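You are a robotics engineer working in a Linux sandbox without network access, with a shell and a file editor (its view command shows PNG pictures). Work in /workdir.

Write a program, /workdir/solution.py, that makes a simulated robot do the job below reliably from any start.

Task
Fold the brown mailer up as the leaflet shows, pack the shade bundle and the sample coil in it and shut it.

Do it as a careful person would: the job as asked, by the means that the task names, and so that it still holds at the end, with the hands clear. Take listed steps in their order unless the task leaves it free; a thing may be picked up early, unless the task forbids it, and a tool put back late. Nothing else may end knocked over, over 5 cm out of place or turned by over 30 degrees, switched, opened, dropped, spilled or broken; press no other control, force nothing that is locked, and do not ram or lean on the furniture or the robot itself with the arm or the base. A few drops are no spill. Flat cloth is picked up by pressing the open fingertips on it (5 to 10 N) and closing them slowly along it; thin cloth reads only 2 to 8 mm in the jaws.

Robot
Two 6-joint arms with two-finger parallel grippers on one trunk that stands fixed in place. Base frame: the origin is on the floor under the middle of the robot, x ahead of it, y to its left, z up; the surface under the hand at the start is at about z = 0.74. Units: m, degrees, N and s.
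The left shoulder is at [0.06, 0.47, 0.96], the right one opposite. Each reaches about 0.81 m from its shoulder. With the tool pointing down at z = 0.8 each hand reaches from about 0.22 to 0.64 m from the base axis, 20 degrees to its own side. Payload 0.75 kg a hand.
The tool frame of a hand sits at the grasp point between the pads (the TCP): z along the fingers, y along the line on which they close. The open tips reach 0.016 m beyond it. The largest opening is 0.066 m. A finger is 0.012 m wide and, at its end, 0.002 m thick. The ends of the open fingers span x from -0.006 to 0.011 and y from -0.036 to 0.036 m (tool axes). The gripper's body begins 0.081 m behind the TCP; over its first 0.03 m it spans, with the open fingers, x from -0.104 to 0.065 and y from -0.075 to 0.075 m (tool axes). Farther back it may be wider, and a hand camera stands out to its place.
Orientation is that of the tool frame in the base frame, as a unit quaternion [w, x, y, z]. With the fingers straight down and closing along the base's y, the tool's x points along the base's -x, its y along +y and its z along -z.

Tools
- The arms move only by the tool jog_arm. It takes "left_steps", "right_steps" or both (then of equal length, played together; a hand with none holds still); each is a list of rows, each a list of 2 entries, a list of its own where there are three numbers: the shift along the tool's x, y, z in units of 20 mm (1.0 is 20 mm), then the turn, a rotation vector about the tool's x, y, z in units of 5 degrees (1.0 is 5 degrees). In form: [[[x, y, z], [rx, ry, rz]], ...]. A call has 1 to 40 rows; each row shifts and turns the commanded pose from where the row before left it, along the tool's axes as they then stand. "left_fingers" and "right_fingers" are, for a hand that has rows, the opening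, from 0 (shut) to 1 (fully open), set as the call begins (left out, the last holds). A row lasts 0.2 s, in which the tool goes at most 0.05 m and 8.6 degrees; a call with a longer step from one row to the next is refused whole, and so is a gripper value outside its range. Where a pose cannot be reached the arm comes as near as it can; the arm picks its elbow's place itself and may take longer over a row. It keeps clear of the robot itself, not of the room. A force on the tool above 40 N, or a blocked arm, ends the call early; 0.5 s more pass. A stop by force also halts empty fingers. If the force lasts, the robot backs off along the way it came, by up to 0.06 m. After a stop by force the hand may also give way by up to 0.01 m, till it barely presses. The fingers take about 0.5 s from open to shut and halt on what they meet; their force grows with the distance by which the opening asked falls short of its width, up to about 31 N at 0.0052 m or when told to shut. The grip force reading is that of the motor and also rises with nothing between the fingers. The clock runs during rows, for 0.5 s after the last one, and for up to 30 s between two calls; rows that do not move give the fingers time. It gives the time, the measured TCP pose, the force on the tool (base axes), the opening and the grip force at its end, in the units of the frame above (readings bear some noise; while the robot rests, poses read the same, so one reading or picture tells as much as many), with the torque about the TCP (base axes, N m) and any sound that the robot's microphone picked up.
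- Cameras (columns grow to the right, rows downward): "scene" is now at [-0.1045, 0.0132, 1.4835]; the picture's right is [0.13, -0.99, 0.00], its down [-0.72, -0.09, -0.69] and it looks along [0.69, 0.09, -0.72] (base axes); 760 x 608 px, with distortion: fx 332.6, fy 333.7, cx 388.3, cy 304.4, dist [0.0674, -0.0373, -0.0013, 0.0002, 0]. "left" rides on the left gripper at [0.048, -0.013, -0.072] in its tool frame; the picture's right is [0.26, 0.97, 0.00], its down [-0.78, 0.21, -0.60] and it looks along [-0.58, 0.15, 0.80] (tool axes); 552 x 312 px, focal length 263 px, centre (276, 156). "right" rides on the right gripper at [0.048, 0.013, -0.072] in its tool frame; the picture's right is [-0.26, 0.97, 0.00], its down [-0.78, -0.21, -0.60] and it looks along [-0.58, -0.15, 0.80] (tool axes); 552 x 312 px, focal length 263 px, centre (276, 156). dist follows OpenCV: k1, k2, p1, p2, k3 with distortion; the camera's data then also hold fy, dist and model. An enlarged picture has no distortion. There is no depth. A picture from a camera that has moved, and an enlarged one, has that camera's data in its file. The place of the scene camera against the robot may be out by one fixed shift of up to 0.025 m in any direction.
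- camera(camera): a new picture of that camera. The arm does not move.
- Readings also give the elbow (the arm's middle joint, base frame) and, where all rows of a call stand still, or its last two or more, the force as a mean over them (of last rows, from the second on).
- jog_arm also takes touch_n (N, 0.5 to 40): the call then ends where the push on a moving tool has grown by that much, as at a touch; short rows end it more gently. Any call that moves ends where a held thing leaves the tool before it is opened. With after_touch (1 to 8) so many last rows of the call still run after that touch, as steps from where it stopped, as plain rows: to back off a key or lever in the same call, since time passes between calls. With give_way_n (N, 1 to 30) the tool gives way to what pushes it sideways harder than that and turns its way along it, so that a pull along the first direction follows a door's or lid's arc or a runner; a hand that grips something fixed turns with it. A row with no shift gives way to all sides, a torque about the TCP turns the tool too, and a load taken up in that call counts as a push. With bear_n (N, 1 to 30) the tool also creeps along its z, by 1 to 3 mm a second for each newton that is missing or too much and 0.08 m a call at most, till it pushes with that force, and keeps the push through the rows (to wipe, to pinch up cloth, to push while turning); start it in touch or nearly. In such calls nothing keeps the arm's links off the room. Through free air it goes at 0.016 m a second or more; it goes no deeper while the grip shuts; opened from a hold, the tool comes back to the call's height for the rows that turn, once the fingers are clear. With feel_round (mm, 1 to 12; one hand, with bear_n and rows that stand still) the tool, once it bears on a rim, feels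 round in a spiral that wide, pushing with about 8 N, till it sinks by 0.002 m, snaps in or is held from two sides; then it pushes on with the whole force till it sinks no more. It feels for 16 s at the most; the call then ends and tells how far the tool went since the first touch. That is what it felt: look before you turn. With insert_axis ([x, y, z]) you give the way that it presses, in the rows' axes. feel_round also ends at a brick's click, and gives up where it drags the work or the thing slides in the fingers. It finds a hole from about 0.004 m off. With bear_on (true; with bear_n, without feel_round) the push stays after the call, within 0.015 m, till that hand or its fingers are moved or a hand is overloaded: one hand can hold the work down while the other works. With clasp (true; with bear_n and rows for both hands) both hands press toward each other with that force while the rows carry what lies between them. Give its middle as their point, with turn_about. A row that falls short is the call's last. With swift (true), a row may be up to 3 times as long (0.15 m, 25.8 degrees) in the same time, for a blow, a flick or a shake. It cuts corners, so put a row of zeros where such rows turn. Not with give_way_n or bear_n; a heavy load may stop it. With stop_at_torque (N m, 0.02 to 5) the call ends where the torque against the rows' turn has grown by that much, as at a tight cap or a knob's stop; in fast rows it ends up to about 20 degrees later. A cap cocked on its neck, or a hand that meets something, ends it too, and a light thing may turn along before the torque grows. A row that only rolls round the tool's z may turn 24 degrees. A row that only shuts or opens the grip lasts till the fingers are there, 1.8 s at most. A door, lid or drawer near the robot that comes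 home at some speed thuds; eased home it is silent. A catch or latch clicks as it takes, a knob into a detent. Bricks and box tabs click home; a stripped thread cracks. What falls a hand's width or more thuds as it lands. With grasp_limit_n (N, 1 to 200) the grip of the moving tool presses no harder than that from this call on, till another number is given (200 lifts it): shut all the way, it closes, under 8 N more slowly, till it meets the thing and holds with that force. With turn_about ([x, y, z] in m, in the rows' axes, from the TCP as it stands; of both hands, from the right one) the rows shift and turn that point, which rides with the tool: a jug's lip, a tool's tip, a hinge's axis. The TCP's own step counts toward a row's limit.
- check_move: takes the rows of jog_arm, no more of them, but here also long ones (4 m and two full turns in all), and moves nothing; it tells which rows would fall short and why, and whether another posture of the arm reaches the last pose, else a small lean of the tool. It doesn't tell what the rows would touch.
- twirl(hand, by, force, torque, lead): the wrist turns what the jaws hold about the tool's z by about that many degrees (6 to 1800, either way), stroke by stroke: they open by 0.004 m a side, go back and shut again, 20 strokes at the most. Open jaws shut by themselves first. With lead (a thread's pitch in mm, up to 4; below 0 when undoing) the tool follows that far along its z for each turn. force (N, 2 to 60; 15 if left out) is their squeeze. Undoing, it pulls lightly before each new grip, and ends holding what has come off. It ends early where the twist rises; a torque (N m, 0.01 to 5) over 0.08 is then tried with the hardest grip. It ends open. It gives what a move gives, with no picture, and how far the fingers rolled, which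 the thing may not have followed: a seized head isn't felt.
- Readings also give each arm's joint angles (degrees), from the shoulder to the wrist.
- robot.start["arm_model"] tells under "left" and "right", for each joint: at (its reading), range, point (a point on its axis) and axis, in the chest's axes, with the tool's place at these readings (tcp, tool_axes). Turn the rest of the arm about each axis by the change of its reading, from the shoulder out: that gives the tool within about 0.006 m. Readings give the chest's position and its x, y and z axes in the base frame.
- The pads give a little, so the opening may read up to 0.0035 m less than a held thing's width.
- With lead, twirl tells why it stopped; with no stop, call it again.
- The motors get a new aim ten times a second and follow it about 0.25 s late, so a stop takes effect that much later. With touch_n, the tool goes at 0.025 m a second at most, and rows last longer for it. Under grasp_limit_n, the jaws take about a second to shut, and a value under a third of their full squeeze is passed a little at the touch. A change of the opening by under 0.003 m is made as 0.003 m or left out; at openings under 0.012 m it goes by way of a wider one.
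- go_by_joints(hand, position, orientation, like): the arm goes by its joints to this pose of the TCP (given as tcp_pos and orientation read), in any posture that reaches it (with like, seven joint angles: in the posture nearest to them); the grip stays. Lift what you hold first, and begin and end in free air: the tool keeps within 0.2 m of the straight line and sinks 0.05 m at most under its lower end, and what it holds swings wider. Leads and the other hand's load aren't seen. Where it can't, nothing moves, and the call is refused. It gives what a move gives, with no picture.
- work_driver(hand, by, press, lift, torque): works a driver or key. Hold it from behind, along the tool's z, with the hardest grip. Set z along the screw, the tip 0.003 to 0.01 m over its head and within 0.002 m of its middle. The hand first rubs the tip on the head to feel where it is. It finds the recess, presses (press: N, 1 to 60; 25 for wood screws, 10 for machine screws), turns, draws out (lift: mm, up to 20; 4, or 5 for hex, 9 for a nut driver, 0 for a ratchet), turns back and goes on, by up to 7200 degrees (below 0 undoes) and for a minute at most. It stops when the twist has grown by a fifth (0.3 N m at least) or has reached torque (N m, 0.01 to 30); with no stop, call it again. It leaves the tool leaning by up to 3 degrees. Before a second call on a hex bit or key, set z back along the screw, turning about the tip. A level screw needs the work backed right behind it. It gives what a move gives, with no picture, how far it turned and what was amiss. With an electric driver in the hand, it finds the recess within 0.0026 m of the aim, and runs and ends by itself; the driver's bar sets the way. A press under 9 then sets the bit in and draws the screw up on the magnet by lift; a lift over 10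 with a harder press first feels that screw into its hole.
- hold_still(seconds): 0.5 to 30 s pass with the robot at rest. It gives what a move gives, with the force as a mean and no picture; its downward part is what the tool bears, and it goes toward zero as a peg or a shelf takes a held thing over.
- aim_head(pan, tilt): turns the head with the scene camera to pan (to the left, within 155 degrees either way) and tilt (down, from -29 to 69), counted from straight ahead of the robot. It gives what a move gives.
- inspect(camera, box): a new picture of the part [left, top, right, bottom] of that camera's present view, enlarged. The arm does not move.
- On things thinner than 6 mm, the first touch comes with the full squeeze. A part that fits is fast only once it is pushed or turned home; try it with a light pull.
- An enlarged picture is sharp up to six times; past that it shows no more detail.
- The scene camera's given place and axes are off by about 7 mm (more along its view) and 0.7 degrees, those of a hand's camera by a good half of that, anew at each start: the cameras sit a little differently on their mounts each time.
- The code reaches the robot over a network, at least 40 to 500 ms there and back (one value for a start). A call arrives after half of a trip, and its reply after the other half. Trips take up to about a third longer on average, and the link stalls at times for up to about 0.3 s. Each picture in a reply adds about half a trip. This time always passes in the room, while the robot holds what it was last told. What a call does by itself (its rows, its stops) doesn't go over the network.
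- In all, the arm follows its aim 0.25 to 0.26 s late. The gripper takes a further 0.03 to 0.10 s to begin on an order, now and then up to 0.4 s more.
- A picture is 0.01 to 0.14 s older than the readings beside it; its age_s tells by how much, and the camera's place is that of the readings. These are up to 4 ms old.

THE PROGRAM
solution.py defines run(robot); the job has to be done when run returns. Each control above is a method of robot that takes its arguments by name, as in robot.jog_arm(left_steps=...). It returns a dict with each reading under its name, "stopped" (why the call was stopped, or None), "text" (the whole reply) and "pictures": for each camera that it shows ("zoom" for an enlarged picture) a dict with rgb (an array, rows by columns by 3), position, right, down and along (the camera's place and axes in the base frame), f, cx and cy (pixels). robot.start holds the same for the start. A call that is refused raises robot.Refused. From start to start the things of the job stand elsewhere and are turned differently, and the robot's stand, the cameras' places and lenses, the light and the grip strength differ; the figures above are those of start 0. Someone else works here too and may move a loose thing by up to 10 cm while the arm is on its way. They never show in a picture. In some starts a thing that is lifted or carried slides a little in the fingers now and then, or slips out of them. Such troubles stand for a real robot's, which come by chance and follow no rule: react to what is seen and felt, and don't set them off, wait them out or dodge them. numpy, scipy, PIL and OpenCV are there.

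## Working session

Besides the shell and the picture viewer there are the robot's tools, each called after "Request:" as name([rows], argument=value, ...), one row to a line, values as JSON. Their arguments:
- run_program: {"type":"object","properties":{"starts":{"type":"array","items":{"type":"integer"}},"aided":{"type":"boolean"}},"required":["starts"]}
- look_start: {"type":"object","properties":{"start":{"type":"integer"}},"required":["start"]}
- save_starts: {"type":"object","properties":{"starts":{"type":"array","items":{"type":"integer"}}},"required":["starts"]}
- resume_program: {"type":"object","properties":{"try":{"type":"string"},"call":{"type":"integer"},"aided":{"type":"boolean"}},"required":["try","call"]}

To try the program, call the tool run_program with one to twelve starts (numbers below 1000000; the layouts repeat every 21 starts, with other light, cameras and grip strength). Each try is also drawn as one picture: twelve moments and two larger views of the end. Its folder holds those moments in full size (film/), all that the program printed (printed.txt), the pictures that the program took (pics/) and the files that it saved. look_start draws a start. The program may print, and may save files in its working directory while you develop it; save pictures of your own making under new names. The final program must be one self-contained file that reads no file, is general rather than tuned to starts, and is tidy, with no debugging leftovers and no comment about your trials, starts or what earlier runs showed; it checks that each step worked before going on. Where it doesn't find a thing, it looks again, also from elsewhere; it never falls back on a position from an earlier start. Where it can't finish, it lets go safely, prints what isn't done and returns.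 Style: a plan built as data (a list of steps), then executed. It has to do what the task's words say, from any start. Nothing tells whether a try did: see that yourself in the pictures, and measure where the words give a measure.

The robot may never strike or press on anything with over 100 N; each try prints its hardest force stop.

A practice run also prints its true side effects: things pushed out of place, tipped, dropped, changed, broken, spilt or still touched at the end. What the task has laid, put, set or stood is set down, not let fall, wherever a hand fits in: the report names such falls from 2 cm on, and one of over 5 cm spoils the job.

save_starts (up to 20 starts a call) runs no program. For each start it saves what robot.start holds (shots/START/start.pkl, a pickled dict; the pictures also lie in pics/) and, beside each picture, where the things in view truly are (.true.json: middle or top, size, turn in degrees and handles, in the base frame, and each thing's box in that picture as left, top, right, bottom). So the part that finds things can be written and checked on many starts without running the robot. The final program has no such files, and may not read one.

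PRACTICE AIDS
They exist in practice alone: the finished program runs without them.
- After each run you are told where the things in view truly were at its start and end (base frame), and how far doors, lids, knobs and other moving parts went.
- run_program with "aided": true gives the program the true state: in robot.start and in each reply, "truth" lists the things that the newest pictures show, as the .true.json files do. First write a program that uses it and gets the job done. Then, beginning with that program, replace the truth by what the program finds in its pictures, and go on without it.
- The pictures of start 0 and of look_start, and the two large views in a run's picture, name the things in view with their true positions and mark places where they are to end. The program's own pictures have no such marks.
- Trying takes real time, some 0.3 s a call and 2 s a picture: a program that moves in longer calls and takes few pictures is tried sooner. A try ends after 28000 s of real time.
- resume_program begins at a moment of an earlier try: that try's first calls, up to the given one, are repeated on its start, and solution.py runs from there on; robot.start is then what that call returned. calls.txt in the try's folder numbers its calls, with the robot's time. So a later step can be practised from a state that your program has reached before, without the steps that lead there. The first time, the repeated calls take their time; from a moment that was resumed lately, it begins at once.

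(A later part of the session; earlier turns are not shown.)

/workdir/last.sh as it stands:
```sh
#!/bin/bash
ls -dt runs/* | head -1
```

```bash
cd /workdir && cat src/f_steps.py
```

```text
# ---------------------------------------------------------------- steps

# Fingertip place, lean, tilt and camera side of the left hand for its pictures of the blank; the right hand mirrors them.
VIEWPOINTS = [((.36, .05, .88), (0, 1), 0, (-1, 0, 0)), ((.36, .02, .81), (0, 1), 10, (0, -1, 0)),
              ((.37, .04, .81), (0, 1), 10, (1, 0, 0)), ((.33, .04, .81), (0, 1), 10, (0, 1, 0)),
              ((.37, .04, .80), (0, 1), 42, (0, -1, 0)), ((.33, .12, .81), (1, 1), 30, (-1, 0, 0))]


def begin(job):
    job.park()
    for arm in (job.left, job.right):
        job.rig.anchor(arm)
    job.rig.call('aim_head', pan=0, tilt=55)
    job.scene = job.rig.call('camera', camera='scene')['pictures']['scene']
    job.find_blank()


def calibrate(job):
    shots = []
    for arm in (job.left, job.right):
        mirror = np.array([1, arm.sign, 1])
        for place, lean, tilt, face in VIEWPOINTS:
            job.rig.swing({arm: (place * mirror, tool(lean * mirror[:2], tilt, face * mirror))}, {arm: 1})
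            job.rig.grip({arm: 1})
            shots.append(job.shoot(arm))
        job.park(arm)
    job.shots = shots
    job.mailer, job.mounts, misses = fit_hands(shots, job.mailer, job.doubt)
    print('cal', len(misses), np.percentile(misses, [50, 90]), [np.degrees(job.mounts[s][0]) for s in SIDES])
    for arm in (job.left, job.right):
        arm.planned = arm.planned + job.mounts[arm.side][0] - arm.bias
        arm.bias = job.mounts[arm.side][0]


def between(a, b, share, pivot=(0, 45), lead=2):
    """The mailer a share of the way from place a to place b, turning about a point of its own."""
    yaw = a['yaw'] + share * wrap(b['yaw'] - a['yaw'])
    place = a.at(*pivot) + min(1, lead * share) * (b.at(*pivot) - a.at(*pivot)) - turn(UP * np.radians(yaw)) @ [*pivot, 0] / 1e3
    return a.changed({'x': place[0], 'y': place[1], 'yaw': yaw})


def lies_at(mailer, goal, metres, degrees):
    return np.linalg.norm(mailer.at(0, 25) - goal.at(0, 25)) < metres and abs(wrap(mailer['yaw'] - goal['yaw'])) < degrees


def crosswise(mailer):
    """The nearer of the two places where the blank lies with its lid toward one arm and its front toward the other."""
    side = 1 if abs(wrap(mailer['yaw'])) <= 90 else -1
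    return Mailer(WORK_X, -.045 * side, 90 - 90 * side)


def slide_blank(job):
    """Presses both shut hands on the flat blank and slides it as far toward the goal as they reach."""
    spots = np.array([(x, y, 0) for x in range(-195, 196, 15) for y in range(-85, 240, 15)
                      if abs(y) < 30 or abs(x) < 62 or abs(x) < 76 and y < 190], float)
    path = [between(job.mailer, crosswise(job.mailer), share) for share in np.linspace(0, 1, 13)]
    places = np.array([m.at(0, 0) + spots @ m.axes.T / 1e3 for m in path])
    fine = [(places[..., 0] > .27) & (np.linalg.norm(places[..., :2] - [.06, .47 * s], axis=2) < .57)
            & (places[..., 1] * s > -.05) for s in (1, -1)]
    apart = places[:, :, None] - places[:, None]
    pairs = fine[0][:, :, None] & fine[1][:, None] & (apart[..., 1] > .12) & (np.linalg.norm(apart, axis=3) > .16)
    reach = np.cumprod(pairs, 0).sum(0)
    if reach.max() < 2:
        raise Trouble('the blank is out of reach')
    offcentre = np.linalg.norm(spots - [0, 45, 0], axis=1) ** 2
    stance = np.minimum(np.linalg.norm(apart[0], axis=2), .24) - (offcentre[:, None] + offcentre) / 1e6
    best = np.unravel_index(np.argmax(reach + 20 * stance * (reach > 1)), reach.shape)
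    ways, above = {}, {}
    for arm, spot in zip((job.left, job.right), best):
        R, track = tool((0, arm.sign), 15, (0, -arm.sign, 0)), places[:reach[best], spot] + UP * .004
        drag = [(p, R, 4 * unit(p - before + 1e-6) - 10 * UP) for before, p in zip(track, track[1:])]
        arm.point, above[arm] = TIP, (track[0] + UP * .06, R)
        ways[arm] = [(track[0] + UP * .01, R), (track[0], R, -10 * UP), *drag, (track[-1] + UP * .005, R), (track[-1] + UP * .08, R)]
    job.rig.swing(above, {job.left: 0, job.right: 0})
    job.rig.move(ways, step=.012)
    job.mailer = path[reach[best] - 1]


def press(job, arm, spot, R, force, aside=0):
    """Sets shut fingertips on a spot of the mailer, coming down aside of it, and leaves them pressing there."""
    arm.point = TIP
    job.rig.swing({arm: (spot + aside + UP * .1, R)}, {arm: 0})
    job.rig.move({arm: [(spot + aside + UP * .01, R), (spot + UP * .006, R), (spot, R), (spot, R, force)]}, step=.015)


def withdraw(job, *arms):
    """Takes the force off and draws the hands back along their fingers, then upward."""
    ways = {}
    for arm in arms:
        p, R = arm.aim
        ways[arm] = [(p, R), (p - R[:, 2] * .03, R), (p - R[:, 2] * .05 + UP * max(.02, TABLE + .09 - p[2]), R)]
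    job.rig.move(ways)


def pry(job, arm, crease, length, face, top, force):
    """Presses a finger pad against a flat panel's edge and lifts it by friction until its crease takes a set."""
    R, out = tool(crease.out, 5, face), crease.out
    arm.finger(R, out, .055)
    job.rig.swing({arm: (crease.at(0, length + 12, 40), R)}, {arm: .055 / .066})
    for down in (8, 10, 12, 10):
        job.rig.move({arm: [(crease.at(0, length + 10, 10), R), (crease.at(0, length + 6), R), (crease.at(0, length + 6), R, -down * UP)]
                      + [(crease.at(0, length), R, -z * UP - x * out) for z, x in ((down, 14), (down + 7, 7), (down, 14), (4, force))]}, .008)
        contact = np.linalg.norm(arm.tip - crease.point)
        for angles in ((1, 3, 5, 8, 12, 16, 20), range(25, top + 1, 5)):
            job.rig.move({arm: [(crease.at(t, length), crease.turned(np.clip(t - 4, 0, 17)) @ R, crease.way(t, -force, min(t, 4)))
                                for t in angles]}, .004)
            held = np.linalg.norm(arm.tip - crease.point) > contact - .004
            print('pry', round(contact * 1e3, 1), round(np.linalg.norm(arm.tip - crease.point) * 1e3, 1))
            if not held:
                break
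        job.rig.move({arm: [arm.aim, (crease.at(angles[-1], length + 28), R)]})
        if held:
            return
    raise Trouble('the edge slips off the finger')


def bend(job, arm, crease, R, arc, seconds):
    """Pushes a wall through an arc of (angle, force), harder if it falls short, and holds it so that the crease sets."""
    job.rig.move({arm: [(crease.at(t, 47, -3), R, crease.way(t, 0, force)) for t, force in arc]}, .01, pause=2)
    top, force = arc[-1]
    while crease.angle(arm.tip) < top - 6 and force < 26 and np.linalg.norm(arm.force) < 30:
        force += 2
        job.rig.move({arm: [(crease.at(top, 47, -3), R, crease.way(top, 0, force))]}, pause=2)
    job.rig.call('hold_still', seconds=seconds)
    job.rig.move({arm: [(crease.at(t, 47, -3), R) for t in (125, 100, 66)]})


def raise_front(job):
    m = job.mailer
    holder, worker = job.toward(m.way(0, 1))
    near = -25 * holder.sign
    press(job, holder, m.at(near, 25, 3), tool(m.way(0, 1), 42, m.way(0, -1)), m.way(0, -5, -22))
    if m['front'] < 20:
        pry(job, worker, Crease(m.at(near, -51.5), m.way(0, -1)), 57.2, m.way(near, 0), 50, 15)
    crease = Crease(m.at(near, -51.5, 1.4), m.way(0, -1))
    R = tool(m.way(.35 * holder.sign, -1), 36, m.way(near, 0))
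    worker.point = TIP
    job.rig.swing({worker: (crease.at(0, 90, 45), R)}, {worker: 0})
    job.rig.move({worker: [(crease.at(0, 70, 7), R), (crease.at(9, 54), R)]}, .012)
    bend(job, worker, crease, R, ((40, 2), (65, 4), (90, 6), (115, 8), (142, 12)), 20)
    job.rig.move({worker: [(crease.at(66, 110), R)]})
    withdraw(job, holder)
    job.expect({'front': 84})


def lift_back(job):
    m = job.mailer
    worker, holder = job.toward(m.way(0, 1))
    crease, face = Crease(m.at(0, 51.5, 1.4), m.way(0, 1)), m.way(-worker.sign, 0)
    press(job, holder, m.at(0, -17, 3), tool(-crease.out, 22, crease.out), m.way(0, 9, -23), m.way(0, .025))
    if m.on('tuck', 0, 263)[2] < TABLE + .02:
        pry(job, worker, Crease(m.at(0, 210), crease.out), 53.5, face, 35, 21)

    def pinch(angle, slope, radius):
        return crease.at(angle, radius) + crease.way(slope, .0415, 0), tool(crease.out, 90 - slope, face)
    R = tool(crease.out, 42, face)
    worker.finger(R, crease.out, .024)
    job.rig.swing({worker: (m.at(0, 285, 40), R)}, {worker: .024 / .066})
    job.rig.move({worker: [(m.at(0, 272, 4.5), R)]})
    job.rig.move({worker: [(m.at(0, 252, 5), R), (m.at(0, 248, 20), R), pinch(8, 48, 158.5)]}, .01)
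    worker.point = TIP
    job.rig.move({worker: [pinch(8, 48, 158.5)]}, .005, grip={worker: 0}, pause=3)
    job.rig.move({worker: [pinch(a, np.interp(a, (45, 100), (50, 77)), np.interp(a, (0, 30), (158.5, 152))) for a in range(20, 101, 10)]
                  + [pinch(a, np.interp(a, (50, 100), (58, 77)), 153) for a in (85, 68, 50)]}, .015)
    job.rig.move({worker: [pinch(50, 58, 153), (m.at(0, 205, 190), worker.aim[1])]}, grip={worker: .5})
    withdraw(job, holder)
    job.expect({'front': 70, 'back': 42})


def raise_back(job):
    m = job.mailer
    worker, holder = job.toward(m.way(0, 1))
    crease = Crease(m.at(0, 51.5, 1.4), m.way(0, 1))
    press(job, holder, m.at(0, -17, 3), tool(-crease.out, 22, crease.out), m.way(0, 5, -22), m.way(0, .025))
    R = tool(crease.out, 44, -crease.out)
    job.rig.swing({worker: (m.at(0, 250, 170), R)}, {worker: 0})
    job.rig.move({worker: [(m.at(0, 240, 12), R), (m.at(0, 135, 12), R)]})
    bend(job, worker, crease, R, ((65, 4), (90, 7), (112, 11), (130, 14), (141, 15), (152, 15)), 30)
    job.rig.move({worker: [(m.at(0, 135, 15), R), (m.at(0, 245, 15), R), (m.at(0, 255, 150), R)]})
    withdraw(job, holder)
    job.expect({'back': 89, 'lid': -38, 'left back ear': -36, 'right back ear': -36})


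def pinch_front(job, arm, x, lean):
    """Takes the front wall between the fingers from above, x mm from its middle, and holds it upright."""
    m = job.mailer
    side = m.way(-arm.sign, 0)
    R, arm.point = tool(side, lean, -side), TIP
    spot = m.at(x, -51.5 - 36 * cos(m['front']), 2 + 36 * sin(m['front']))
    job.rig.swing({arm: (spot - R[:, 2] * .035 + UP * .06, R)}, {arm: .7})
    job.rig.move({arm: [(spot - R[:, 2] * .035, R), (spot, R)]}, .015)
    job.rig.grip({arm: 0})
    job.rig.move({arm: [(m.at(x, -51.5, 38), R)]})


def let_go(job, arm):
    job.rig.move({arm: [arm.aim]}, grip={arm: .5}, pause=2)
    withdraw(job, arm)


def carry_box(job, arm, goal):
    m, (p, R) = job.mailer, arm.aim
    path = [between(m, goal, share, (0, 0), 1) for share in np.linspace(0, 1, 7)]
    way = [(k.at(*(p - m.at(0, 0)) @ m.axes * 1e3) + UP * .004, k.axes @ m.axes.T @ R) for k in path]
    job.rig.move({arm: way + [(way[-1][0] - UP * .004, way[-1][1])]}, .015)
    job.mailer = path[-1].changed({'front': max(m['front'], 84)})


def face_robot(job):
    arm = job.toward(job.mailer.way(0, -1))[0]
    pinch_front(job, arm, 28 * arm.sign, 0)
    carry_box(job, arm, FACING)
    let_go(job, arm)


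def hands_off(job):
    if job.holder:
        arm, job.holder = job.holder, None
        let_go(job, arm)
        job.park(arm)
        job.look()


def hold_box(job, arm):
    """Has the arm hold the mailer down by its front wall, if it does not do so yet."""
    if job.holder is not arm:
        hands_off(job)
        pinch_front(job, arm, -42 * arm.sign, 33)
        if not lies_at(job.mailer, FACING, .005, 2):
            carry_box(job, arm, FACING)
        bear_down(job, arm)
        job.holder = arm
        job.expect({'front': 89})
        job.look()


def bear_down(job, arm):
    p, R = arm.aim
    job.rig.move({arm: [(p, R, -14 * UP), (p + job.mailer.way(0, -.002), R, job.mailer.way(0, -2, -14))]})


def fold_ear(job, arm, wall):
    hold_box(job, job.other(arm))
    m, s = job.mailer, -arm.sign
    y, start = -1 if wall == 'front' else 1, m[f'{arm.side} {wall} ear']
    crease, side = Crease(m.at(90 * s, 51.5 * y, 1.4), m.way(0, y)), m.way(s, 0)
    slope, way = 86 if wall == 'front' else 89, []
    for t in [start - 35, *np.linspace(start, 152, 7)]:
        height, radius, tilt = np.interp(t, (-40, 0, 60), (28, 22, 15)), 37 if t >= start else 43, np.interp(t, (-40, 30), (50, 44))
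        lean = side * cos(t / 10) - m.way(0, max(y, -.5)) * sin(t / 10)
        way.append((crease.at(slope, height, radius * sin(t)) + side * radius * cos(t) / 1e3, tool(lean, tilt, m.way(0, np.clip(t / 200, 0, .6) if y > 0 else 0) - lean),
                    np.clip(t / 60, 0, 2.5) * (crease.way(slope, 0, cos(t)) - side * sin(t))))
    arm.point = TIP
    p, R, _ = way[0]
    job.rig.swing({arm: (p + side * .06 + UP * .06, R)}, {arm: 0})
    job.rig.move({arm: [(p + side * .05, R), way[0]]})
    job.rig.move({arm: way[1:]}, .01, pause=15)
    job.rig.move({arm: [w[:2] for w in way[-2:-5:-1]] + [(way[-4][0] + side * .06 + UP * .02, way[-4][1])]})
    job.expect({f'{arm.side} {wall} ear': 90})


def right_back(job, arm):
    """Nudges the back wall upright from behind."""
    hold_box(job, job.other(arm))
    m, s = job.mailer, -arm.sign
    R, arm.point = tool(m.way(s, 0), 50, m.way(-s, 0)), TIP
    job.rig.swing({arm: (m.at(200 * s, 70, 70), R)}, {arm: 0})
    job.rig.move({arm: [(m.at(160 * s, 78, 28), R), (m.at(76 * s, 72, 26), R), (m.at(76 * s, 58, 26), R),
                        (m.at(76 * s, 53, 26), R, m.way(0, -5))]}, .015, pause=3)
    job.rig.move({arm: [(m.at(76 * s, 70, 26), R), (m.at(160 * s, 76, 28), R), (m.at(190 * s, 50, 70), R)]})
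    job.expect({'back': 87})


def lift_side(job, arm):
    """Tips the mailer up by its front wall so that the other hand's fingertips get under the flat side wall."""
    m, s, holder = job.mailer, -arm.sign, job.other(arm)
    R, arm.point, grasp = tool(m.way(s, 0), 42, m.way(0, -1)), TIP, holder.aim
    job.rig.swing({arm: (m.at(238 * s, -12, 70), R)}, {arm: 0})
    job.rig.move({arm: [(m.at(238 * s, -12, 7), R)], holder: [(grasp[0] + UP * .036, grasp[1])]})
    job.rig.move({arm: [(m.at(210 * s, -12, 7), R)]}, .01)
    job.rig.move({arm: [(m.at(204 * s, -6, 16), R)], holder: [grasp]})
    bear_down(job, holder)


def roll_side(job, arm):
    """Raises the side wall, rolls it over the ears with one finger on either side, and wipes its tab into the slot."""
    hold_box(job, job.other(arm))
    m, s, job.rig.heard = job.mailer, -arm.sign, ''
    crease, face = Crease(m.at(93.3 * s, -3, 1.4), m.way(s, 0)), m.way(0, -1)
    outer, rolled = m[arm.side + ' outer'], m[arm.side + ' top'] + m[arm.side + ' inner']

    def spot(outer, rolled, along):
        return crease.at(outer, 59) + crease.way(outer + rolled / 2, .0068, 0) + crease.way(outer + rolled, along, -3) / 1e3

    def hand(lean):
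        return turn(np.cross(UP, face) * np.radians(10 - max(lean, 0) / 4.2)) @ tool(crease.out, lean, face)
    stages = [(60, 38, 16, 42), (72, 44, 36, 42), (84, 52, 56, 40), (90, 66, 64, 35), (90, 84, 64, 28), (90, 103, 58, 18),
              (90, 122, 48, 8), (90, 140, 39, 0)]
    if outer + rolled > 235:
        stages = []
        arm.finger(hand(-4), crease.out, .039)
        job.rig.swing({arm: (m.at(100 * s, -3, 85), hand(-4))}, {arm: .6})
    elif rolled > 50:
        stages = stages[4:]
        arm.finger(hand(38), crease.out, .064)
        job.rig.swing({arm: (crease.at(outer, 85, -25) + UP * .05, hand(38))}, {arm: .97})
        job.rig.move({arm: [(crease.at(outer, 70, -22), hand(38)), (crease.at(outer, 48, -5), hand(38)), (crease.at(80, 46, -2), hand(33))]})
    else:
        if spot(outer, rolled, 57)[2] < TABLE + .022:
            lift_side(job, arm)
        else:
            arm.point, under = TIP, spot(outer, rolled, 57) - crease.way(73, .015, 0)
            job.rig.swing({arm: (under + crease.out * .04 + UP * .04, hand(42))}, {arm: 0})
            job.rig.move({arm: [(under + crease.out * .03, hand(42)), (under, hand(42))]})
        job.rig.move({arm: [(spot(a, b, 57) - crease.way(73, .015, 0), hand(42), crease.way(a + b, 0, 1.5))
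                            for a, b in ((20, 20), (35, 28), (45, 32)) if a + b > min(outer + rolled, 70)]}, .012)
    for outer, rolled, gap, lean in stages:
        arm.finger(hand(lean), -crease.out, gap / 1e3)
        job.rig.move({arm: [(spot(outer, rolled, 40), hand(lean), crease.way(outer + rolled, 0, 2.5))]}, .012, grip={arm: gap / 66})
    for gap, z in ((35, 19), (31, 10), (20, 10), (9, 12)):
        arm.finger(hand(-4), crease.out, gap / 1e3)
        job.rig.move({arm: [(m.at(95.5 * s, -3, z), hand(-4))]}, .012, grip={arm: gap / 66 if gap > 10 else 0}, pause=2)
    print('gap', arm.gap)
    job.rig.grip({arm: 0}, 11)
    height = arm.tip[2]
    for force in range(12, 31, 4):
        job.rig.move({arm: [(*arm.aim, -force * UP)]}, pause=1)
        if 'click' in job.rig.heard or arm.tip[2] < height - .005 or np.linalg.norm(arm.force) > 30:
            break
    job.rig.move({arm: [(arm.aim[0] - UP * .003, arm.aim[1])]})
    job.rig.grip({arm: .17})
    let_go(job, arm)
    job.done.add(f'rolled {arm.side}')
    job.expect({f'{arm.side} {panel}': angle for panel, angle in
                (('outer', 90), ('top', 79), ('inner', 101), ('front ear', 90), ('back ear', 90))})


def seat_side(job, arm):
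    """Presses the top of the rolled side wall until its tab clicks home in the slot."""
    hold_box(job, job.other(arm))
    m, s = job.mailer, -arm.sign
    R, arm.point = tool(m.way(s, 0), 3, m.way(-s, 0)), TIP
    job.rig.swing({arm: (m.at(87 * s, 0, 110), R)}, {arm: 0})
    job.rig.move({arm: [(m.at(87 * s, 0, 68), R), (m.at(87 * s, 0, 62), R), (m.at(87 * s, 0, 62), R, -26 * UP)]}, pause=4)
    withdraw(job, arm)
    job.done.remove(f'rolled {arm.side}')
    if 'click' not in job.rig.heard:
        raise Trouble('the tab did not click')
    job.done.add(f'locked {arm.side}')
    job.expect({arm.side + ' top': 88, arm.side + ' inner': 91})


def grasp_axes(arm, spot, faces):
    """The most upright tool axes with which the arm reaches a spot, the camera side toward one of faces."""
    for tilt in range(0, 31, 3):
        options = []
        for face in faces:
            R = tool(arm.chain.points[0] - spot, tilt, face)
            q = arm.chain.posture(spot - R @ TIP - UP * .02, R)
            if q is not None:
                options.append((abs(q[5]), R))
        if options:
            return min(options, key=lambda option: option[0])[1]
    raise Trouble(f'the {arm.side} arm cannot reach its place')


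def pick_up(job, name, place):
    """Grasps the bundle or the coil, after a close look at it, and lifts it just off the table."""
    arm = job.toward(place)[0]
    for _ in range(4):
        spot, way = np.array([*place[:2], TABLE + .007]), np.array([cos(place[2]), sin(place[2]), 0])
        R, arm.point = grasp_axes(arm, spot, (way, -way) if name == 'bundle' else ((0, -arm.sign, 0), (-1, 0, 0))), TIP
        job.rig.swing({arm: (spot + UP * .1 + R[:, 0] * .03, R)}, {arm: 1})
        seen = job.find_near(arm, name)
        if seen is None:
            raise Trouble(f'the {name} is not where it was seen')
        moved, place = np.linalg.norm(np.subtract(seen, place)[:2]), seen
        if moved < .025:
            break
    spot = np.array([*place[:2], TABLE + .007])
    if name == 'bundle':
        R = turn(UP * np.radians(wrap(place[2] - np.degrees(np.arctan2(way[1], way[0])), 180))) @ R
    job.rig.move({arm: [(spot + UP * .03, R), (spot, R)]}, .015)
    job.rig.grip({arm: 0}, 14)
    print('gap', arm.gap)
    job.rig.move({arm: [(spot + UP * .012, R)]})
    return arm


def set_down(job, arm, spot, R):
    job.rig.move({arm: [(spot + UP * .008, R)]})
    job.rig.move({arm: [(spot, R, -2 * UP)]}, .005)
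    job.rig.grip({arm: (arm.gap + .006) / .066})


def room_at(mailer, places):
    """How far each place is from where the blank and the hands will sweep."""
    rims = np.vstack([faces(between(mailer, crosswise(mailer), share), UP * 2)[1][::3, :2] for share in np.linspace(0, 1, 13)])
    offset = np.abs(places - [WORK_X, 0])
    return np.min([np.linalg.norm(places[:, None] - rims, axis=2).min(1) - .01, np.linalg.norm(offset, axis=1) - .26,
                   np.max(offset - [.09, .39], 1)], 0)


def make_room(job, name):
    place, radius = job.find(name), {'bundle': .06, 'coil': .03}[name]
    places = np.array([place[:2]] + [(x, y * np.sign(place[1])) for x in np.arange(.48, .57, .01) for y in np.arange(.28, .41, .01)])
    room = room_at(job.mailer, places) - radius
    if room[0] < 0:
        best = places[np.argmax(np.minimum(room, .02) - .02 * np.linalg.norm(places - places[0], axis=1))]
        arm = pick_up(job, name, place)
        spot, R = np.array([*best, TABLE + .007]), arm.aim[1]
        set_down(job, arm, spot, R)
        job.rig.move({arm: [(spot + UP * .06, R)]})
    job.done.add('room for ' + name)


def pack(job, name):
    hands_off(job)
    m, floor = job.mailer, {'bundle': 2.8, 'coil': 19.8}[name]
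    arm = pick_up(job, name, job.find(name))
    R = tool(m.way(0, -1), 4, m.way(arm.sign, 0))
    job.rig.swing({arm: (m.at(-260 * arm.sign, -20, 22), R)})
    job.rig.move({arm: [(m.at(-190 * arm.sign, -15, 24), R), (m.at(-180 * arm.sign, -15, 82), R), (m.at(0, -5, 82), R), (m.at(0, 1, 75), R)]})
    set_down(job, arm, m.at(0, 1, floor + 7), R)
    job.rig.move({arm: [(m.at(0, 0, 75), R), (m.at(0, -25, 130), R), (m.at(-200 * arm.sign, -40, 150), R)]})
    job.done.add('packed ' + name)


def fold_tuck(job, arm):
    """Takes the tuck flap by its side edge and rolls it over."""
    hold_box(job, job.other(arm))
    s = -arm.sign

    def hold(lid, tuck, x=50):
        m = job.mailer.changed({'lid': lid, 'tuck': tuck})
        return m.on('tuck', x * s, 238), pointing(m.along('tuck', -s, -.1), m.along('tuck', 0, 1))
    lid, tuck, arm.point = job.mailer['lid'], job.mailer['tuck'], TIP
    job.rig.swing({arm: hold(lid, tuck, 150)}, {arm: .7})
    job.rig.move({arm: [hold(lid, tuck)]})
    job.rig.grip({arm: 0})
    job.rig.move({arm: [hold(lid + t / 20, t) for t in range(15, 121, 15)]}, pause=25)
    job.rig.move({arm: [hold(lid + t / 20, t) for t in (90, 62)]})
    job.rig.move({arm: [arm.aim, hold(lid + 3, 62, 150)]}, grip={arm: .3}, pause=1)
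    job.expect({'tuck': 62})


def fold_wing(job, arm):
    """Takes a wing by its corner and rolls it over."""
    hold_box(job, job.other(arm))
    s, wing, arm.point = -arm.sign, arm.side + ' wing', TIP

    def hold(angle, depth=0):
        m = job.mailer.changed({wing: angle})
        R = pointing(m.along(wing, -s, -.68), m.along(wing, 0, -1))
        return m.on(wing, 112 * s, 162) + R[:, 2] * depth, R
    start = job.mailer[wing]
    job.rig.swing({arm: hold(start, -.06)}, {arm: .7})
    job.rig.move({arm: [hold(start)]})
    job.rig.grip({arm: 0})
    job.rig.move({arm: [hold(t) for t in np.linspace(start, 113, 9)]}, pause=15)
    job.rig.move({arm: [hold(t) for t in (100, 80, 62)]})
    job.rig.move({arm: [hold(62), hold(62, -.05)]}, grip={arm: .3}, pause=1)
    job.expect({wing: 62})


def crease_wing(job, arm):
    """Squeezes a wing flat against the lid, so that it springs back no farther than upright."""
    hold_box(job, job.other(arm))
    m, s = job.mailer, -arm.sign
    R, arm.point = pointing(m.along('lid', -s, -.45), m.along('lid', 0, -1)), TIP

    def spot(x, z=3):
        return m.on('lid', x * s, 162 + .45 * (x - 45), z)
    job.rig.swing({arm: (spot(150), R)}, {arm: .85})
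    job.rig.move({arm: [(spot(100, 4) - m.along('lid', 0, .015), R), (spot(70, 4), R, m.way(-1.5 * s, 0)), (spot(47), R, m.way(-s, 0))]}, .012)
    job.rig.move({arm: [(spot(47), R)]}, grip={arm: 0}, pause=5)
    print(arm.gap)
    job.rig.call('hold_still', seconds=2.5)
    job.rig.grip({arm: .85})
    job.rig.move({arm: [(spot(70), R), (spot(150), R)]})
    job.expect({arm.side + ' wing': 95})


def shut_lid(job, arm):
    """Draws the lid down with one finger while the other turns the tuck flap in behind the front wall."""
    hands_off(job)
    m, s = job.mailer, -arm.sign
    press(job, job.other(arm), m.at(-91 * s, 10, 62), tool(m.way(-s, 0), 42, m.way(0, -1)), -18 * UP)

    def hand(tilt):
        return turn(m.way(1, 0) * np.radians(tilt)) @ tool(m.way(s, 0), 15, m.way(s, 0))

    def on_lid(lid, depth, back=0):
        return m.changed({'lid': lid}).on('lid', 0, 210 - depth, -1.4 - back)

    def behind(lid, back=0):
        return on_lid(lid, 0) + m.way(0, 1 + back, -17) / 1e3, hand(0)

    def straddle(lid, tuck):
        far, k = on_lid(lid, 36), m.changed({'lid': lid, 'tuck': tuck})
        _, y, z = (far - k.on('tuck', 0, 246, -1.4)) @ m.axes
        R, gap = hand(np.degrees(np.arctan2(z, y))), min(np.hypot(y, z), .066)
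        arm.finger(R, m.way(0, 1), gap)
        job.rig.move({arm: [(far, R, m.way(0, (tuck - 70) / 40, -2.5))]}, .01, grip={arm: gap / .066})
    start = m['lid']
    p, R = behind(start, 14)
    arm.finger(R, m.way(0, 1), .066)
    job.rig.swing({arm: (p + UP * .08 + m.way(.03 * s, 0), tool(m.way(s, 0), 30, m.way(s, 0)))}, {arm: 1})
    job.rig.move({arm: [(p, R), *[behind(t) for t in np.linspace(start, 0, 5)],
                        *[(on_lid(t, 16), hand(min(0, 5 - t / 4)), m.changed({'lid': t}).along('lid', 0, 0, 2)) for t in (10, 20, 30, 40, 50)],
                        (on_lid(50, 28), hand(-8), -3 * UP)]}, .012)
    for lid, tuck in ((50, 66), (50, 80), (50, 94), (50, 106), (52, 118), (60, 118), (68, 117)):
        straddle(lid, tuck)
    R = hand(0)
    job.rig.move({arm: [(on_lid(72, 36), hand(18), -5 * UP), (on_lid(76, 36), R, -6 * UP)]}, .01)
    arm.finger(R, m.way(0, 1), .06)
    job.rig.move({arm: [(on_lid(78, 30), R, -6 * UP)]}, .01, grip={arm: .06 / .066})
    job.rig.move({arm: [(on_lid(84, 30), R, -8 * UP), (on_lid(90, 30), R, -12 * UP), (on_lid(92, 30), R, -20 * UP)]}, .005, pause=5)
    job.rig.call('hold_still', seconds=10)
    withdraw(job, job.left, job.right)
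    job.expect({'lid': 90, 'tuck': 90})



def recover(job):
    """Opens the fingers, draws the hands clear of the mailer, the holding one last, and looks at it afresh."""
    for arm in sorted((job.left, job.right), key=lambda arm: arm is job.holder):
        if arm.aim[0][2] < TABLE + .22:
            job.rig.move({arm: [arm.aim]}, grip={arm: np.clip(arm.gap / .066 + .25, 0, 1)}, pause=2)
            withdraw(job, arm)
        job.rig.anchor(arm)
    job.holder = None
    job.park()
    job.look(*PANELS)
```

```bash
cd /workdir && cat src/g_plan.py dev/dbg2.py dev/mk.py dev/sum.py log.sh
```

```text
# ---------------------------------------------------------------- the plan

Step = namedtuple('Step', 'goal act details done panels tries', defaults=((), 3))


def make_plan(job):
    """Stages of steps in the leaflet's order. A step names what it achieves, how that is checked, and the panels it turns."""
    left, right = job.left, job.right

    def past(panel, angle):
        return lambda: job.mailer[panel] > angle

    def noted(fact):
        return lambda: fact in job.done

    def rolled(arm):
        return (job.done & {f'rolled {arm.side}', f'locked {arm.side}'} and job.mailer[arm.side + ' outer'] > 80
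                and job.mailer[arm.side + ' top'] + job.mailer[arm.side + ' inner'] > 168)

    def ears(arm):
        return [Step(f'fold in the {arm.side} {wall} ear', fold_ear, (arm, wall), past(f'{arm.side} {wall} ear', 60),
                     (f'{arm.side} {wall} ear',)) for wall in ('front', 'back')]

    def side_wall(arm):
        wall = tuple(f'{arm.side} {panel}' for panel in ('outer', 'top', 'inner'))
        return [Step(f'roll the {arm.side} side wall over', roll_side, (arm,), partial(rolled, arm), wall, 5),
                Step(f'lock the {arm.side} side wall', seat_side, (arm,), noted(f'locked {arm.side}'), wall)]

    def wing(arm):
        name = arm.side + ' wing'
        return [Step(f'fold the {name}', fold_wing, (arm,), past(name, 50), (name,)),
                Step(f'crease the {name}', crease_wing, (arm,), past(name, 87), (name,))]
    face = Step('turn the mailer to face the robot', face_robot, (), lambda: job.holder or lies_at(job.mailer, FACING, .04, 12))
    upright = Step('set the back wall upright', right_back, (right,),
                   lambda: job.mailer['back'] > 84 or job.mailer['right outer'] > 80, ('back',))
    return [
        [Step('find the blank', begin, (), lambda: job.mailer is not None, None),
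         Step('calibrate the arms', calibrate, (), lambda: job.mounts is not None)],
        [*(Step(f'move the {name} out of the way', make_room, (name,), noted('room for ' + name), None) for name in GOODS),
         Step('lay the blank crosswise', slide_blank, (),
              lambda: job.mailer['front'] > 30 or lies_at(job.mailer, crosswise(job.mailer), .012, 6), (), 8),
         Step('fold up the front wall', raise_front, (), past('front', 55), ('front',)),
         Step('lift the back wall', lift_back, (), past('back', 30), ('front', 'back', 'lid', 'tuck')),
         Step('fold up the back wall', raise_back, (), past('back', 78), ('back', 'lid', 'left back ear', 'right back ear'))],
        [face, *ears(left), *ears(right), upright, *side_wall(right), *side_wall(left)],
        [face, *(Step(f'pack the {name}', pack, (name,), noted('packed ' + name)) for name in GOODS)],
        [face, Step('fold the tuck flap', fold_tuck, (right,), past('tuck', 50), ('tuck',)), *wing(right), *wing(left)],
        [Step('shut the lid', shut_lid, (left,), past('lid', 86), ('lid', 'tuck'))]]


def carry_out(job, step):
    try:
        step.act(job, *step.details)
        if step.panels is not None:
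            job.park()
            job.look(*step.panels)
    except Trouble as trouble:
        print(f'Could not {step.goal}: {trouble}')
        recover(job)


def complete(job, stage):
    """Works on the first step of a stage that does not hold until all do. Returns the step that it gave up on, if any."""
    tries = Counter()
    while True:
        step = next((step for step in stage if not step.done()), None)
        if step is None or tries[step.goal] == step.tries:
            return step
        tries[step.goal] += 1
        carry_out(job, step)


def run(robot):
    job = Job(robot)
    for stage in make_plan(job):
        failed = complete(job, stage)
        if failed:
            print(f'Not done: {failed.goal}, and all that follows it.')
            hands_off(job)
            return
import pickle,base64,traceback,copy
np.set_printoptions(precision=1,suppress=True,linewidth=200)
_LOG=globals().get('LOGFILE') or open('log.txt','w')
def print(*a):
    _LOG.write(' '.join(str(x) for x in a)+'\n'); _LOG.flush()
NAMES={'front':'front wall','back':'back wall','lid':'lid','tuck':'tuck flap'}; SHORT={'front':'F','back':'B','lid':'Lid','tuck':'T'}
for _s in SIDES:
    for _a,_b,_k in(('front ear','front ear','fe'),('back ear','back ear','be'),('outer','outer wall','o'),('top','wall top','t'),('inner','inner wall','i'),('wing','lid wing','w')):
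        NAMES[_s+' '+_a]=_s+' '+_b; SHORT[_s+' '+_a]=_s[0].upper()+_k
def true_mailer(r,m):
    T={t['name']:t for t in r.get('truth',[])}; m=m or Mailer(0,0,0); c={}
    for k,n in NAMES.items():
        if 'brown mailer '+n in T: c[k]=T['brown mailer '+n]['now']
    if 'brown mailer' in T:
        b=T['brown mailer']; c.update(x=b['centre'][0],y=b['centre'][1],yaw=b['yaw'],tilt=b['tilt'])
        if 'brown mailer right outer wall' in T and 'brown mailer left outer wall' in T:
            d=np.subtract(T['brown mailer right outer wall']['pivot'],T['brown mailer left outer wall']['pivot']); c['yaw']=np.degrees(np.arctan2(d[1],d[0]))
    return m.changed(c)
def show(m): return 'M(%.0f,%.0f,%.1f%s) '%(m['x']*1e3,m['y']*1e3,m['yaw'],' t%.0f'%m['tilt'] if m.state.get('tilt') else '')+' '.join('%s=%.0f'%(k,m[n]) for n,k in SHORT.items() if abs(m[n])>.9)
REC=[]
_call=Rig.call
def call(self,name,**k):
    r=_call(self,name,**k); self.n=getattr(self,'n',0)+1; self.last=r
    self.true=true_mailer(r,getattr(self,'true',None)) if 'truth' in r else getattr(self,'true',None)
    for t in r.get('truth',[]):
        if t['name'] in('shade bundle','sample coil'): self.job.__dict__.setdefault('true_things',{})[t['name'].split()[1]]=(*t['centre'][:2],t['yaw'],t['centre'][2],t.get('tilt'))
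    if name=='jog_arm':
        for a in self.arms.values():
            rr=k.get(a.side+'_steps')
            if rr: REC.append((self.n,a.side,a.planned-a.bias,a.q,a.drift,a.chain.weight(a.planned),a.push,sum(np.abs(x).max()<1e-6 for x in rr),len(rr),a.force,a.chain.inverse(*a.command,a.q)))
    snd=[l for l in r['text'].split('\n') if l and not l.startswith(('left_','right_','time_s','chest','head pan','taken','left joints','right joints','stops so far')) and 'times; it has' not in l]
    if snd and name not in('camera','inspect'): print('  [%d]'%self.n,' | '.join(snd)[:200])
    if name=='jog_arm' and self.job.mailer:
        m=self.true or self.job.mailer; o=''
        for a in self.arms.values():
            if a.side+'_steps' in k: o+='%s %s e%s F%s '%(a.side[0],((a.tip-m.at(0,0))@m.axes*1e3).round().astype(int),((a.tip-a.aim[0])@m.axes*1e3).round().astype(int),(a.force@m.axes).round().astype(int))
        print(('[%d]' if getattr(self,'verbose',0) else '~[%d]')%self.n,' '.join(o.split()),show(m))
    return r
Rig.call=call
_move=Rig.move
def move(self,ways,step=.02,grip=None,pause=0):
    if getattr(self,'verbose',0)<2: return _move(self,ways,step,grip,pause)
    for i in range(min(len(w) for w in ways.values())): _move(self,{a:[w[i]] for a,w in ways.items()},step,grip if i==0 else None)
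Rig.move=move
def snap(job,w=150,at=(0,20,30)):
    c=job.scene; u,v=project(c,job.mailer.at(*at)[None])[0]
    return job.rig.call('inspect',camera='scene',box=[int(u-w/2),int(v-w*.4),int(u+w/2),int(v+w*.4)])
LOOKS=[]
def keep(kind,job,cam,**k):
    LOOKS.append(dict(kind=kind,n=job.rig.n,step=getattr(job,'goal',''),camera={**cam,'rgb':cv2.imencode('.png',cam['rgb'])[1]},true=job.rig.true and job.rig.true.state,things=dict(getattr(job,'true_things',{})),guess=job.mailer and job.mailer.state,**k))
class AidedJob(Job):
    doubt=.0005
    def find_blank(self):
        keep('scene',self,self.scene); c=self.zoom(np.array((.38,0,TABLE)),.8); keep('blank',self,c); self.mailer=self.rig.true
    def look(self,*panels):
        c=self.zoom(self.mailer.at(0,40,30),.58); keep('look',self,c,panels=panels)
        self.mailer=self.rig.true; print('[%d] look'%self.rig.n,show(self.mailer))
    def find(self,name):
        self.park(aside=.48); c=self.zoom(np.array((.45,.33 if name=='coil' else -.33,TABLE)),.55); keep('find',self,c,name=name); print('  find',name,self.true_things[name]); return self.true_things[name][:3]
    def find_near(self,arm,name):
        s=self.shoot(arm); keep('near',self,s.camera(*self.mounts[arm.side]),name=name); print('  near',name,self.true_things[name]); return self.true_things[name][:3]
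def save(job,i):
    shots=job.__dict__.pop('shots',None)
    if shots: pickle.dump([(s.arm.side,s.picture.camera,s.reading,s.q) for s in shots],open('shots.pkl','wb'))
    plain=lambda o,skip:{k:v for k,v in vars(o).items() if k not in skip}
    d=dict(job=plain(job,('rig','left','right','mailer','holder')),holder=job.holder and job.holder.side,mailer=job.mailer and job.mailer.state,true=job.rig.true and job.rig.true.state,n=job.rig.n,arms={s:plain(a,('chain',)) for s,a in job.rig.arms.items()},chains={s:vars(a.chain) for s,a in job.rig.arms.items()})
    d['job']={k:({**v,'rgb':None} if k=='scene' else v) for k,v in d['job'].items()}
    pickle.dump(d,open('state_%s.pkl'%i,'wb'))
def load(job,d):
    vars(job).update(d['job']); job.mailer=Mailer(0,0,0,d['mailer']); job.rig.n=d['n']; job.rig.true=d['true'] and Mailer(0,0,0,d['true']); job.holder=job.rig.arms.get(d.get('holder'))
    for s,a in job.rig.arms.items(): vars(a).update(d['arms'][s]); vars(a.chain).update(d['chains'][s])
_carry=carry_out
class Enough(BaseException): pass
def carry_out(job,step):
    if any(s.startswith('until:') and s[6:] in step.goal for s in STEPS): raise Enough
    job.goal=step.goal; print('==',job.rig.n,step.goal); job.rig.verbose=max([0]+[s.count('!') for s in STEPS if s.startswith('v:') and s[2:].strip('!') in step.goal])
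    _carry(job,step); save(job,job.rig.n)
_run=run
def run(robot):
    global Job
    job=AidedJob(robot); job.rig.job=job; job.rig.n=0; job.rig.true=None; Job=lambda r:job
    if STATE: load(job,pickle.loads(base64.b64decode(STATE)))
    try:
        for s in STEPS:
            if s=='plan': _run(robot)
            elif not s.startswith(('until:','v:')):
                job.rig.verbose=s.count('!'); s=s.strip('!'); print('==',s); eval(s if '(' in s else s+'(job)',{**globals(),'job':job}); save(job,job.rig.n); print('   saved',job.rig.n)
    except Enough: print('enough',job.rig.n)
    except Exception: print(traceback.format_exc()[-500:])
    pickle.dump(REC,open('rec.pkl','wb')); pickle.dump(LOOKS,open('looks.pkl','wb'))
    if not hasattr(robot,'fake'): robot.aim_head(pan=150,tilt=0); robot.camera(camera='scene')
"""mk.py [RUN:CALL] step step ... -> solution.py (dev build)"""
import sys,glob,base64,os
a=sys.argv[1:]; state=''
if ':' in a[0] and a[0][0].isdigit():
    r,n=a.pop(0).split(':'); d=glob.glob('/workdir/runs/%03d_*'%int(r.split('_')[0]) if '_' not in r else '/workdir/runs/'+r)[0]; state=base64.b64encode(open('%s/state_%s.pkl'%(d,n),'rb').read()).decode(); print('resume',d[9:],n)
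s=''.join(open(f).read() for f in sorted(glob.glob('/workdir/src/[a-g]_*.py')))+open('/workdir/dev/dbg2.py').read()
if os.path.exists('/workdir/dev/x.py'): s+=open('/workdir/dev/x.py').read()
open('/workdir/solution.py','w').write(s+'\nSTEPS=%r\nSTATE=%r\n'%(a,state))
"""sum.py RUN : one-paragraph summary of each start of a run: repeated steps, troubles, last state"""
import sys,glob,re,collections
for d in sorted(glob.glob('/workdir/runs/%03d_*'%int(sys.argv[1])),key=lambda d:int(d.split('start')[1])):
    L=open(d+'/log.txt').read().split('\n'); c=collections.Counter(re.sub(r'== \d+ ','',l) for l in L if l.startswith('== '))
    print('##',d[14:],'again:',{k:v for k,v in c.items() if v>1})
    last=''
    for l in L:
        if l.startswith('== '): last=l
        if re.search('Could not|Error|Not done|stopped in|thud|!!',l) and 'left the tool' not in l: print('   ',last,'|',l.strip()[:170])
    print('   ',last,'|',([l for l in L if 'M(' in l] or [''])[-1][:230])
#!/bin/sh
# log.sh [dir...] prints logs, leaving out angles that did not change from the line before
[ $# -eq 0 ] && set -- $(/workdir/last.sh)
python3 - "$@" <<'P'
import sys,re,os
A,B=map(int,os.environ.get('V','0:0').split(':'))
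for d in sys.argv[1:]:
  print('####',d); prev={}
  for l in open(d+'/log.txt'):
    l=l.rstrip(); n=re.match(r' *[~=]* ?\[?(\d+)[\] ]',l); cur_n=int(n.group(1)) if n and l[0] in '~=[ ' else globals().get('cur_n',0)
    if l[:1]=='~' and not B or B and not A<=cur_n<=B: continue
    if 'M(' in l:
        head,rest=l.split('M(',1); pose,rest=rest.split(')',1)
        cur=dict(re.findall(r'(\w+)=(-?\d+)',rest)); out=[]
        for k in {**prev,**cur}:
            v=int(cur.get(k,0))
            if k not in prev or abs(v-prev[k])>1 or 'look' in head and v!=prev[k]: out.append('%s=%d'%(k,v)); prev[k]=v
        l=head+'M('+pose+') '+' '.join(out)
    print(l[:220])
P
```

```bash
cd /workdir && ls runs | tail -20; V=83:110 ./log.sh runs/077_start10 | head -50; cat dev/x.py | head -30
```

```text
066_start2
067_start1
067_start3
067_start4
068_start4
069_start3
070_start1
071_start0
071_start5
071_start6
071_start8
072_start0
073_start8
074_start0
075_start0
076_start10
076_start11
076_start12
076_start9
077_start10
#### runs/077_start10
[84] l [ 0 171 64] e[-1 1 0] F[-4 3 1] r [ -2 -71 67] e[-1 -1 3] F[-1 -4 1] M(334,-44,-8.7) 
[85] l [ 1 170 15] e[0 0 1] F[0 0 2] r [ -1 -70 18] e[-1 0 4] F[0 1 2] M(334,-44,-8.7) 
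[86] l [ -2 172 3] e[-3 2 -1] F[0 1 8] r [ -3 -74 3] e[-3 -4 -1] F[ 0 -2 7] M(334,-44,-8.7) 
[87] l [ -2 173 3] e[ 2 4 -1] F[-6 1 7] r [ 1 -76 3] e[ 4 -4 -1] F[-4 -4 6] M(341,-43,-8.3) 
[88] l [ -2 173 3] e[ 2 5 -1] F[-5 2 5] r [ 1 -76 3] e[ 2 -5 -1] F[-3 -4 3] M(344,-43,-8.0) 
[89] l [ -2 173 4] e[1 5 0] F[-5 1 5] r [ 6 -77 3] e[ 4 -6 -1] F[-4 -4 3] M(345,-43,-8.0) 
[90] l [ -2 173 4] e[2 5 0] F[-5 2 6] r [ 7 -77 3] e[ 4 -5 -1] F[-5 -4 4] M(348,-42,-7.7) 
[91] l [ -2 173 4] e[1 6 0] F[-6 2 5] r [ 11 -78 3] e[ 4 -6 -1] F[-4 -2 3] M(349,-42,-7.7) 
[92] l [ -2 174 4] e[2 6 0] F[-6 3 8] r [ 12 -78 3] e[ 3 -6 -1] F[-6 -4 6] M(352,-42,-7.4) 
[93] l [ -3 173 3] e[ 1 5 -1] F[7 0 8] r [ 12 -78 3] e[ 3 -6 -1] F[-5 -3 3] M(352,-42,-6.8) 
[94] l [ -3 173 3] e[-1 4 -1] F[ 7 -2 6] r [ 14 -77 3] e[ 3 -6 -1] F[-5 -4 2] M(351,-43,-6.2) 
[95] l [ -2 172 3] e[-1 4 -1] F[ 6 -1 6] r [ 14 -78 3] e[ 3 -6 -1] F[-4 -4 5] M(351,-43,-5.0) 
[96] l [ -4 173 3] e[-1 4 -1] F[ 7 -1 5] r [ 15 -77 3] e[ 3 -6 -1] F[-5 -3 4] M(351,-44,-5.0) 
[97] l [ -2 173 3] e[-1 3 -1] F[6 1 6] r [ 17 -77 3] e[ 3 -7 -1] F[-5 -4 4] M(350,-44,-4.0) 
[98] l [ -4 173 3] e[-2 3 -1] F[ 7 -1 6] r [ 18 -77 3] e[ 3 -6 -1] F[-4 -4 4] M(350,-44,-4.0) 
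[99] l [ -2 172 9] e[0 3 0] F[-2 1 -3] r [ 16 -70 10] e[1 0 1] F[ 1 1 -4] M(350,-44,-4.0) 
[100] l [ -3 173 84] e[-1 3 0] F[ 0 0 -3] r [ 16 -72 85] e[ 1 -2 1] F[ 0 0 -3] M(350,-44,-4.0) 
   saved 100
== look
[101] look M(350,-44,-4.0) 
   saved 101
== slide_blank
~[102] l [ 0 172 66] e[-1 2 2] F[ 0 -1 2] r [ 0 -70 68] e[0 0 4] F[2 1 2] M(350,-44,-3.7) 
~[103] l [ 2 175 83] e[ 0 3 -1] F[ 0 1 -3] r [ 6 -69 86] e[ 1 -1 2] F[ 1 0 -2] M(356,-47,-0.6) 
   saved 103
== look
[104] look M(356,-47,-0.6) 
   saved 104
== lift_back
[105] r [ 2 7 107] e[ 2 -1 4] F[-4 -5 1] M(356,-47,-0.6) 
[106] r [ -4 -17 3] e[-5 0 0] F[ 2 -5 13] M(355,-47,-0.6) 
[107] l [ 0 277 41] e[-1 1 1] F[ 1 -2 1] M(355,-47,-0.6) 
[108] l [ -3 259 0] e[-2 -4 0] F[-1 16 -2] M(355,-47,-0.9) 
[109] l [ -2 259 17] e[-1 -4 -1] F[-5 22 3] M(355,-49,-0.9) Lid=3 T=10
pry 49.1 49.8
[110] l [ -1 257 25] e[-1 1 -6] F[ 0 18 -1] M(355,-49,-0.9) Lid=6
pry 49.1 51.6
def tipzoom(job,arm,w=70):
    c=job.rig.call('camera',camera=arm.side)['pictures'][arm.side]; p,R=arm.reading; u,v=project(c,(p+R@arm.point)[None])[0]
    job.rig.call('inspect',camera=arm.side,box=[int(u-w/2),int(v-w*.4),int(u+w/2),int(v+w*.4)])
def look(job): job.look()
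def park(job): job.park()

def overfold(job):
    m = job.mailer
    holder, worker = job.toward(m.way(0, 1))
    near = -25 * holder.sign
    press(job, holder, m.at(near, 40, 3), tool(m.way(0, 1), 42, m.way(0, -1)), m.way(0, -5, -22))
    crease = Crease(m.at(near, -51.5,1.4), m.way(0, -1))
    R = tool(crease.out, 35, m.way(near, 0))
    worker.point = TIP
    job.rig.swing({worker:(crease.at(60,110),R)},{worker:0})
    job.rig.move({worker: [(crease.at(55, 48), R)]})
    def down(top,f): return [(crease.at(90, 45,-2), R, crease.way(90, 0, 2)), (crease.at(115, 47,-2), R, crease.way(115, 0, 6)), (crease.at(top, 48, -2), R, crease.way(top, 0, f))]
    up=[(crease.at(115, 47), R), (crease.at(62, 48,-5), R)]
    job.rig.move({worker: down(137,10)}, .01, pause=2); job.rig.move({worker: up},pause=3)
    job.rig.move({worker: down(137,10)}, .01, pause=2); job.rig.call('hold_still',seconds=30); job.rig.move({worker:[]} if 0 else {worker:[(*worker.aim,worker.push)]}); job.rig.move({worker: up},pause=3)
    job.rig.call('hold_still',seconds=30); job.rig.move({worker:[worker.aim]})
    job.rig.move({worker: (down(137,10)+up)*5},.02,pause=3)
    job.rig.call('hold_still',seconds=30); job.rig.move({worker:[worker.aim]})
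```

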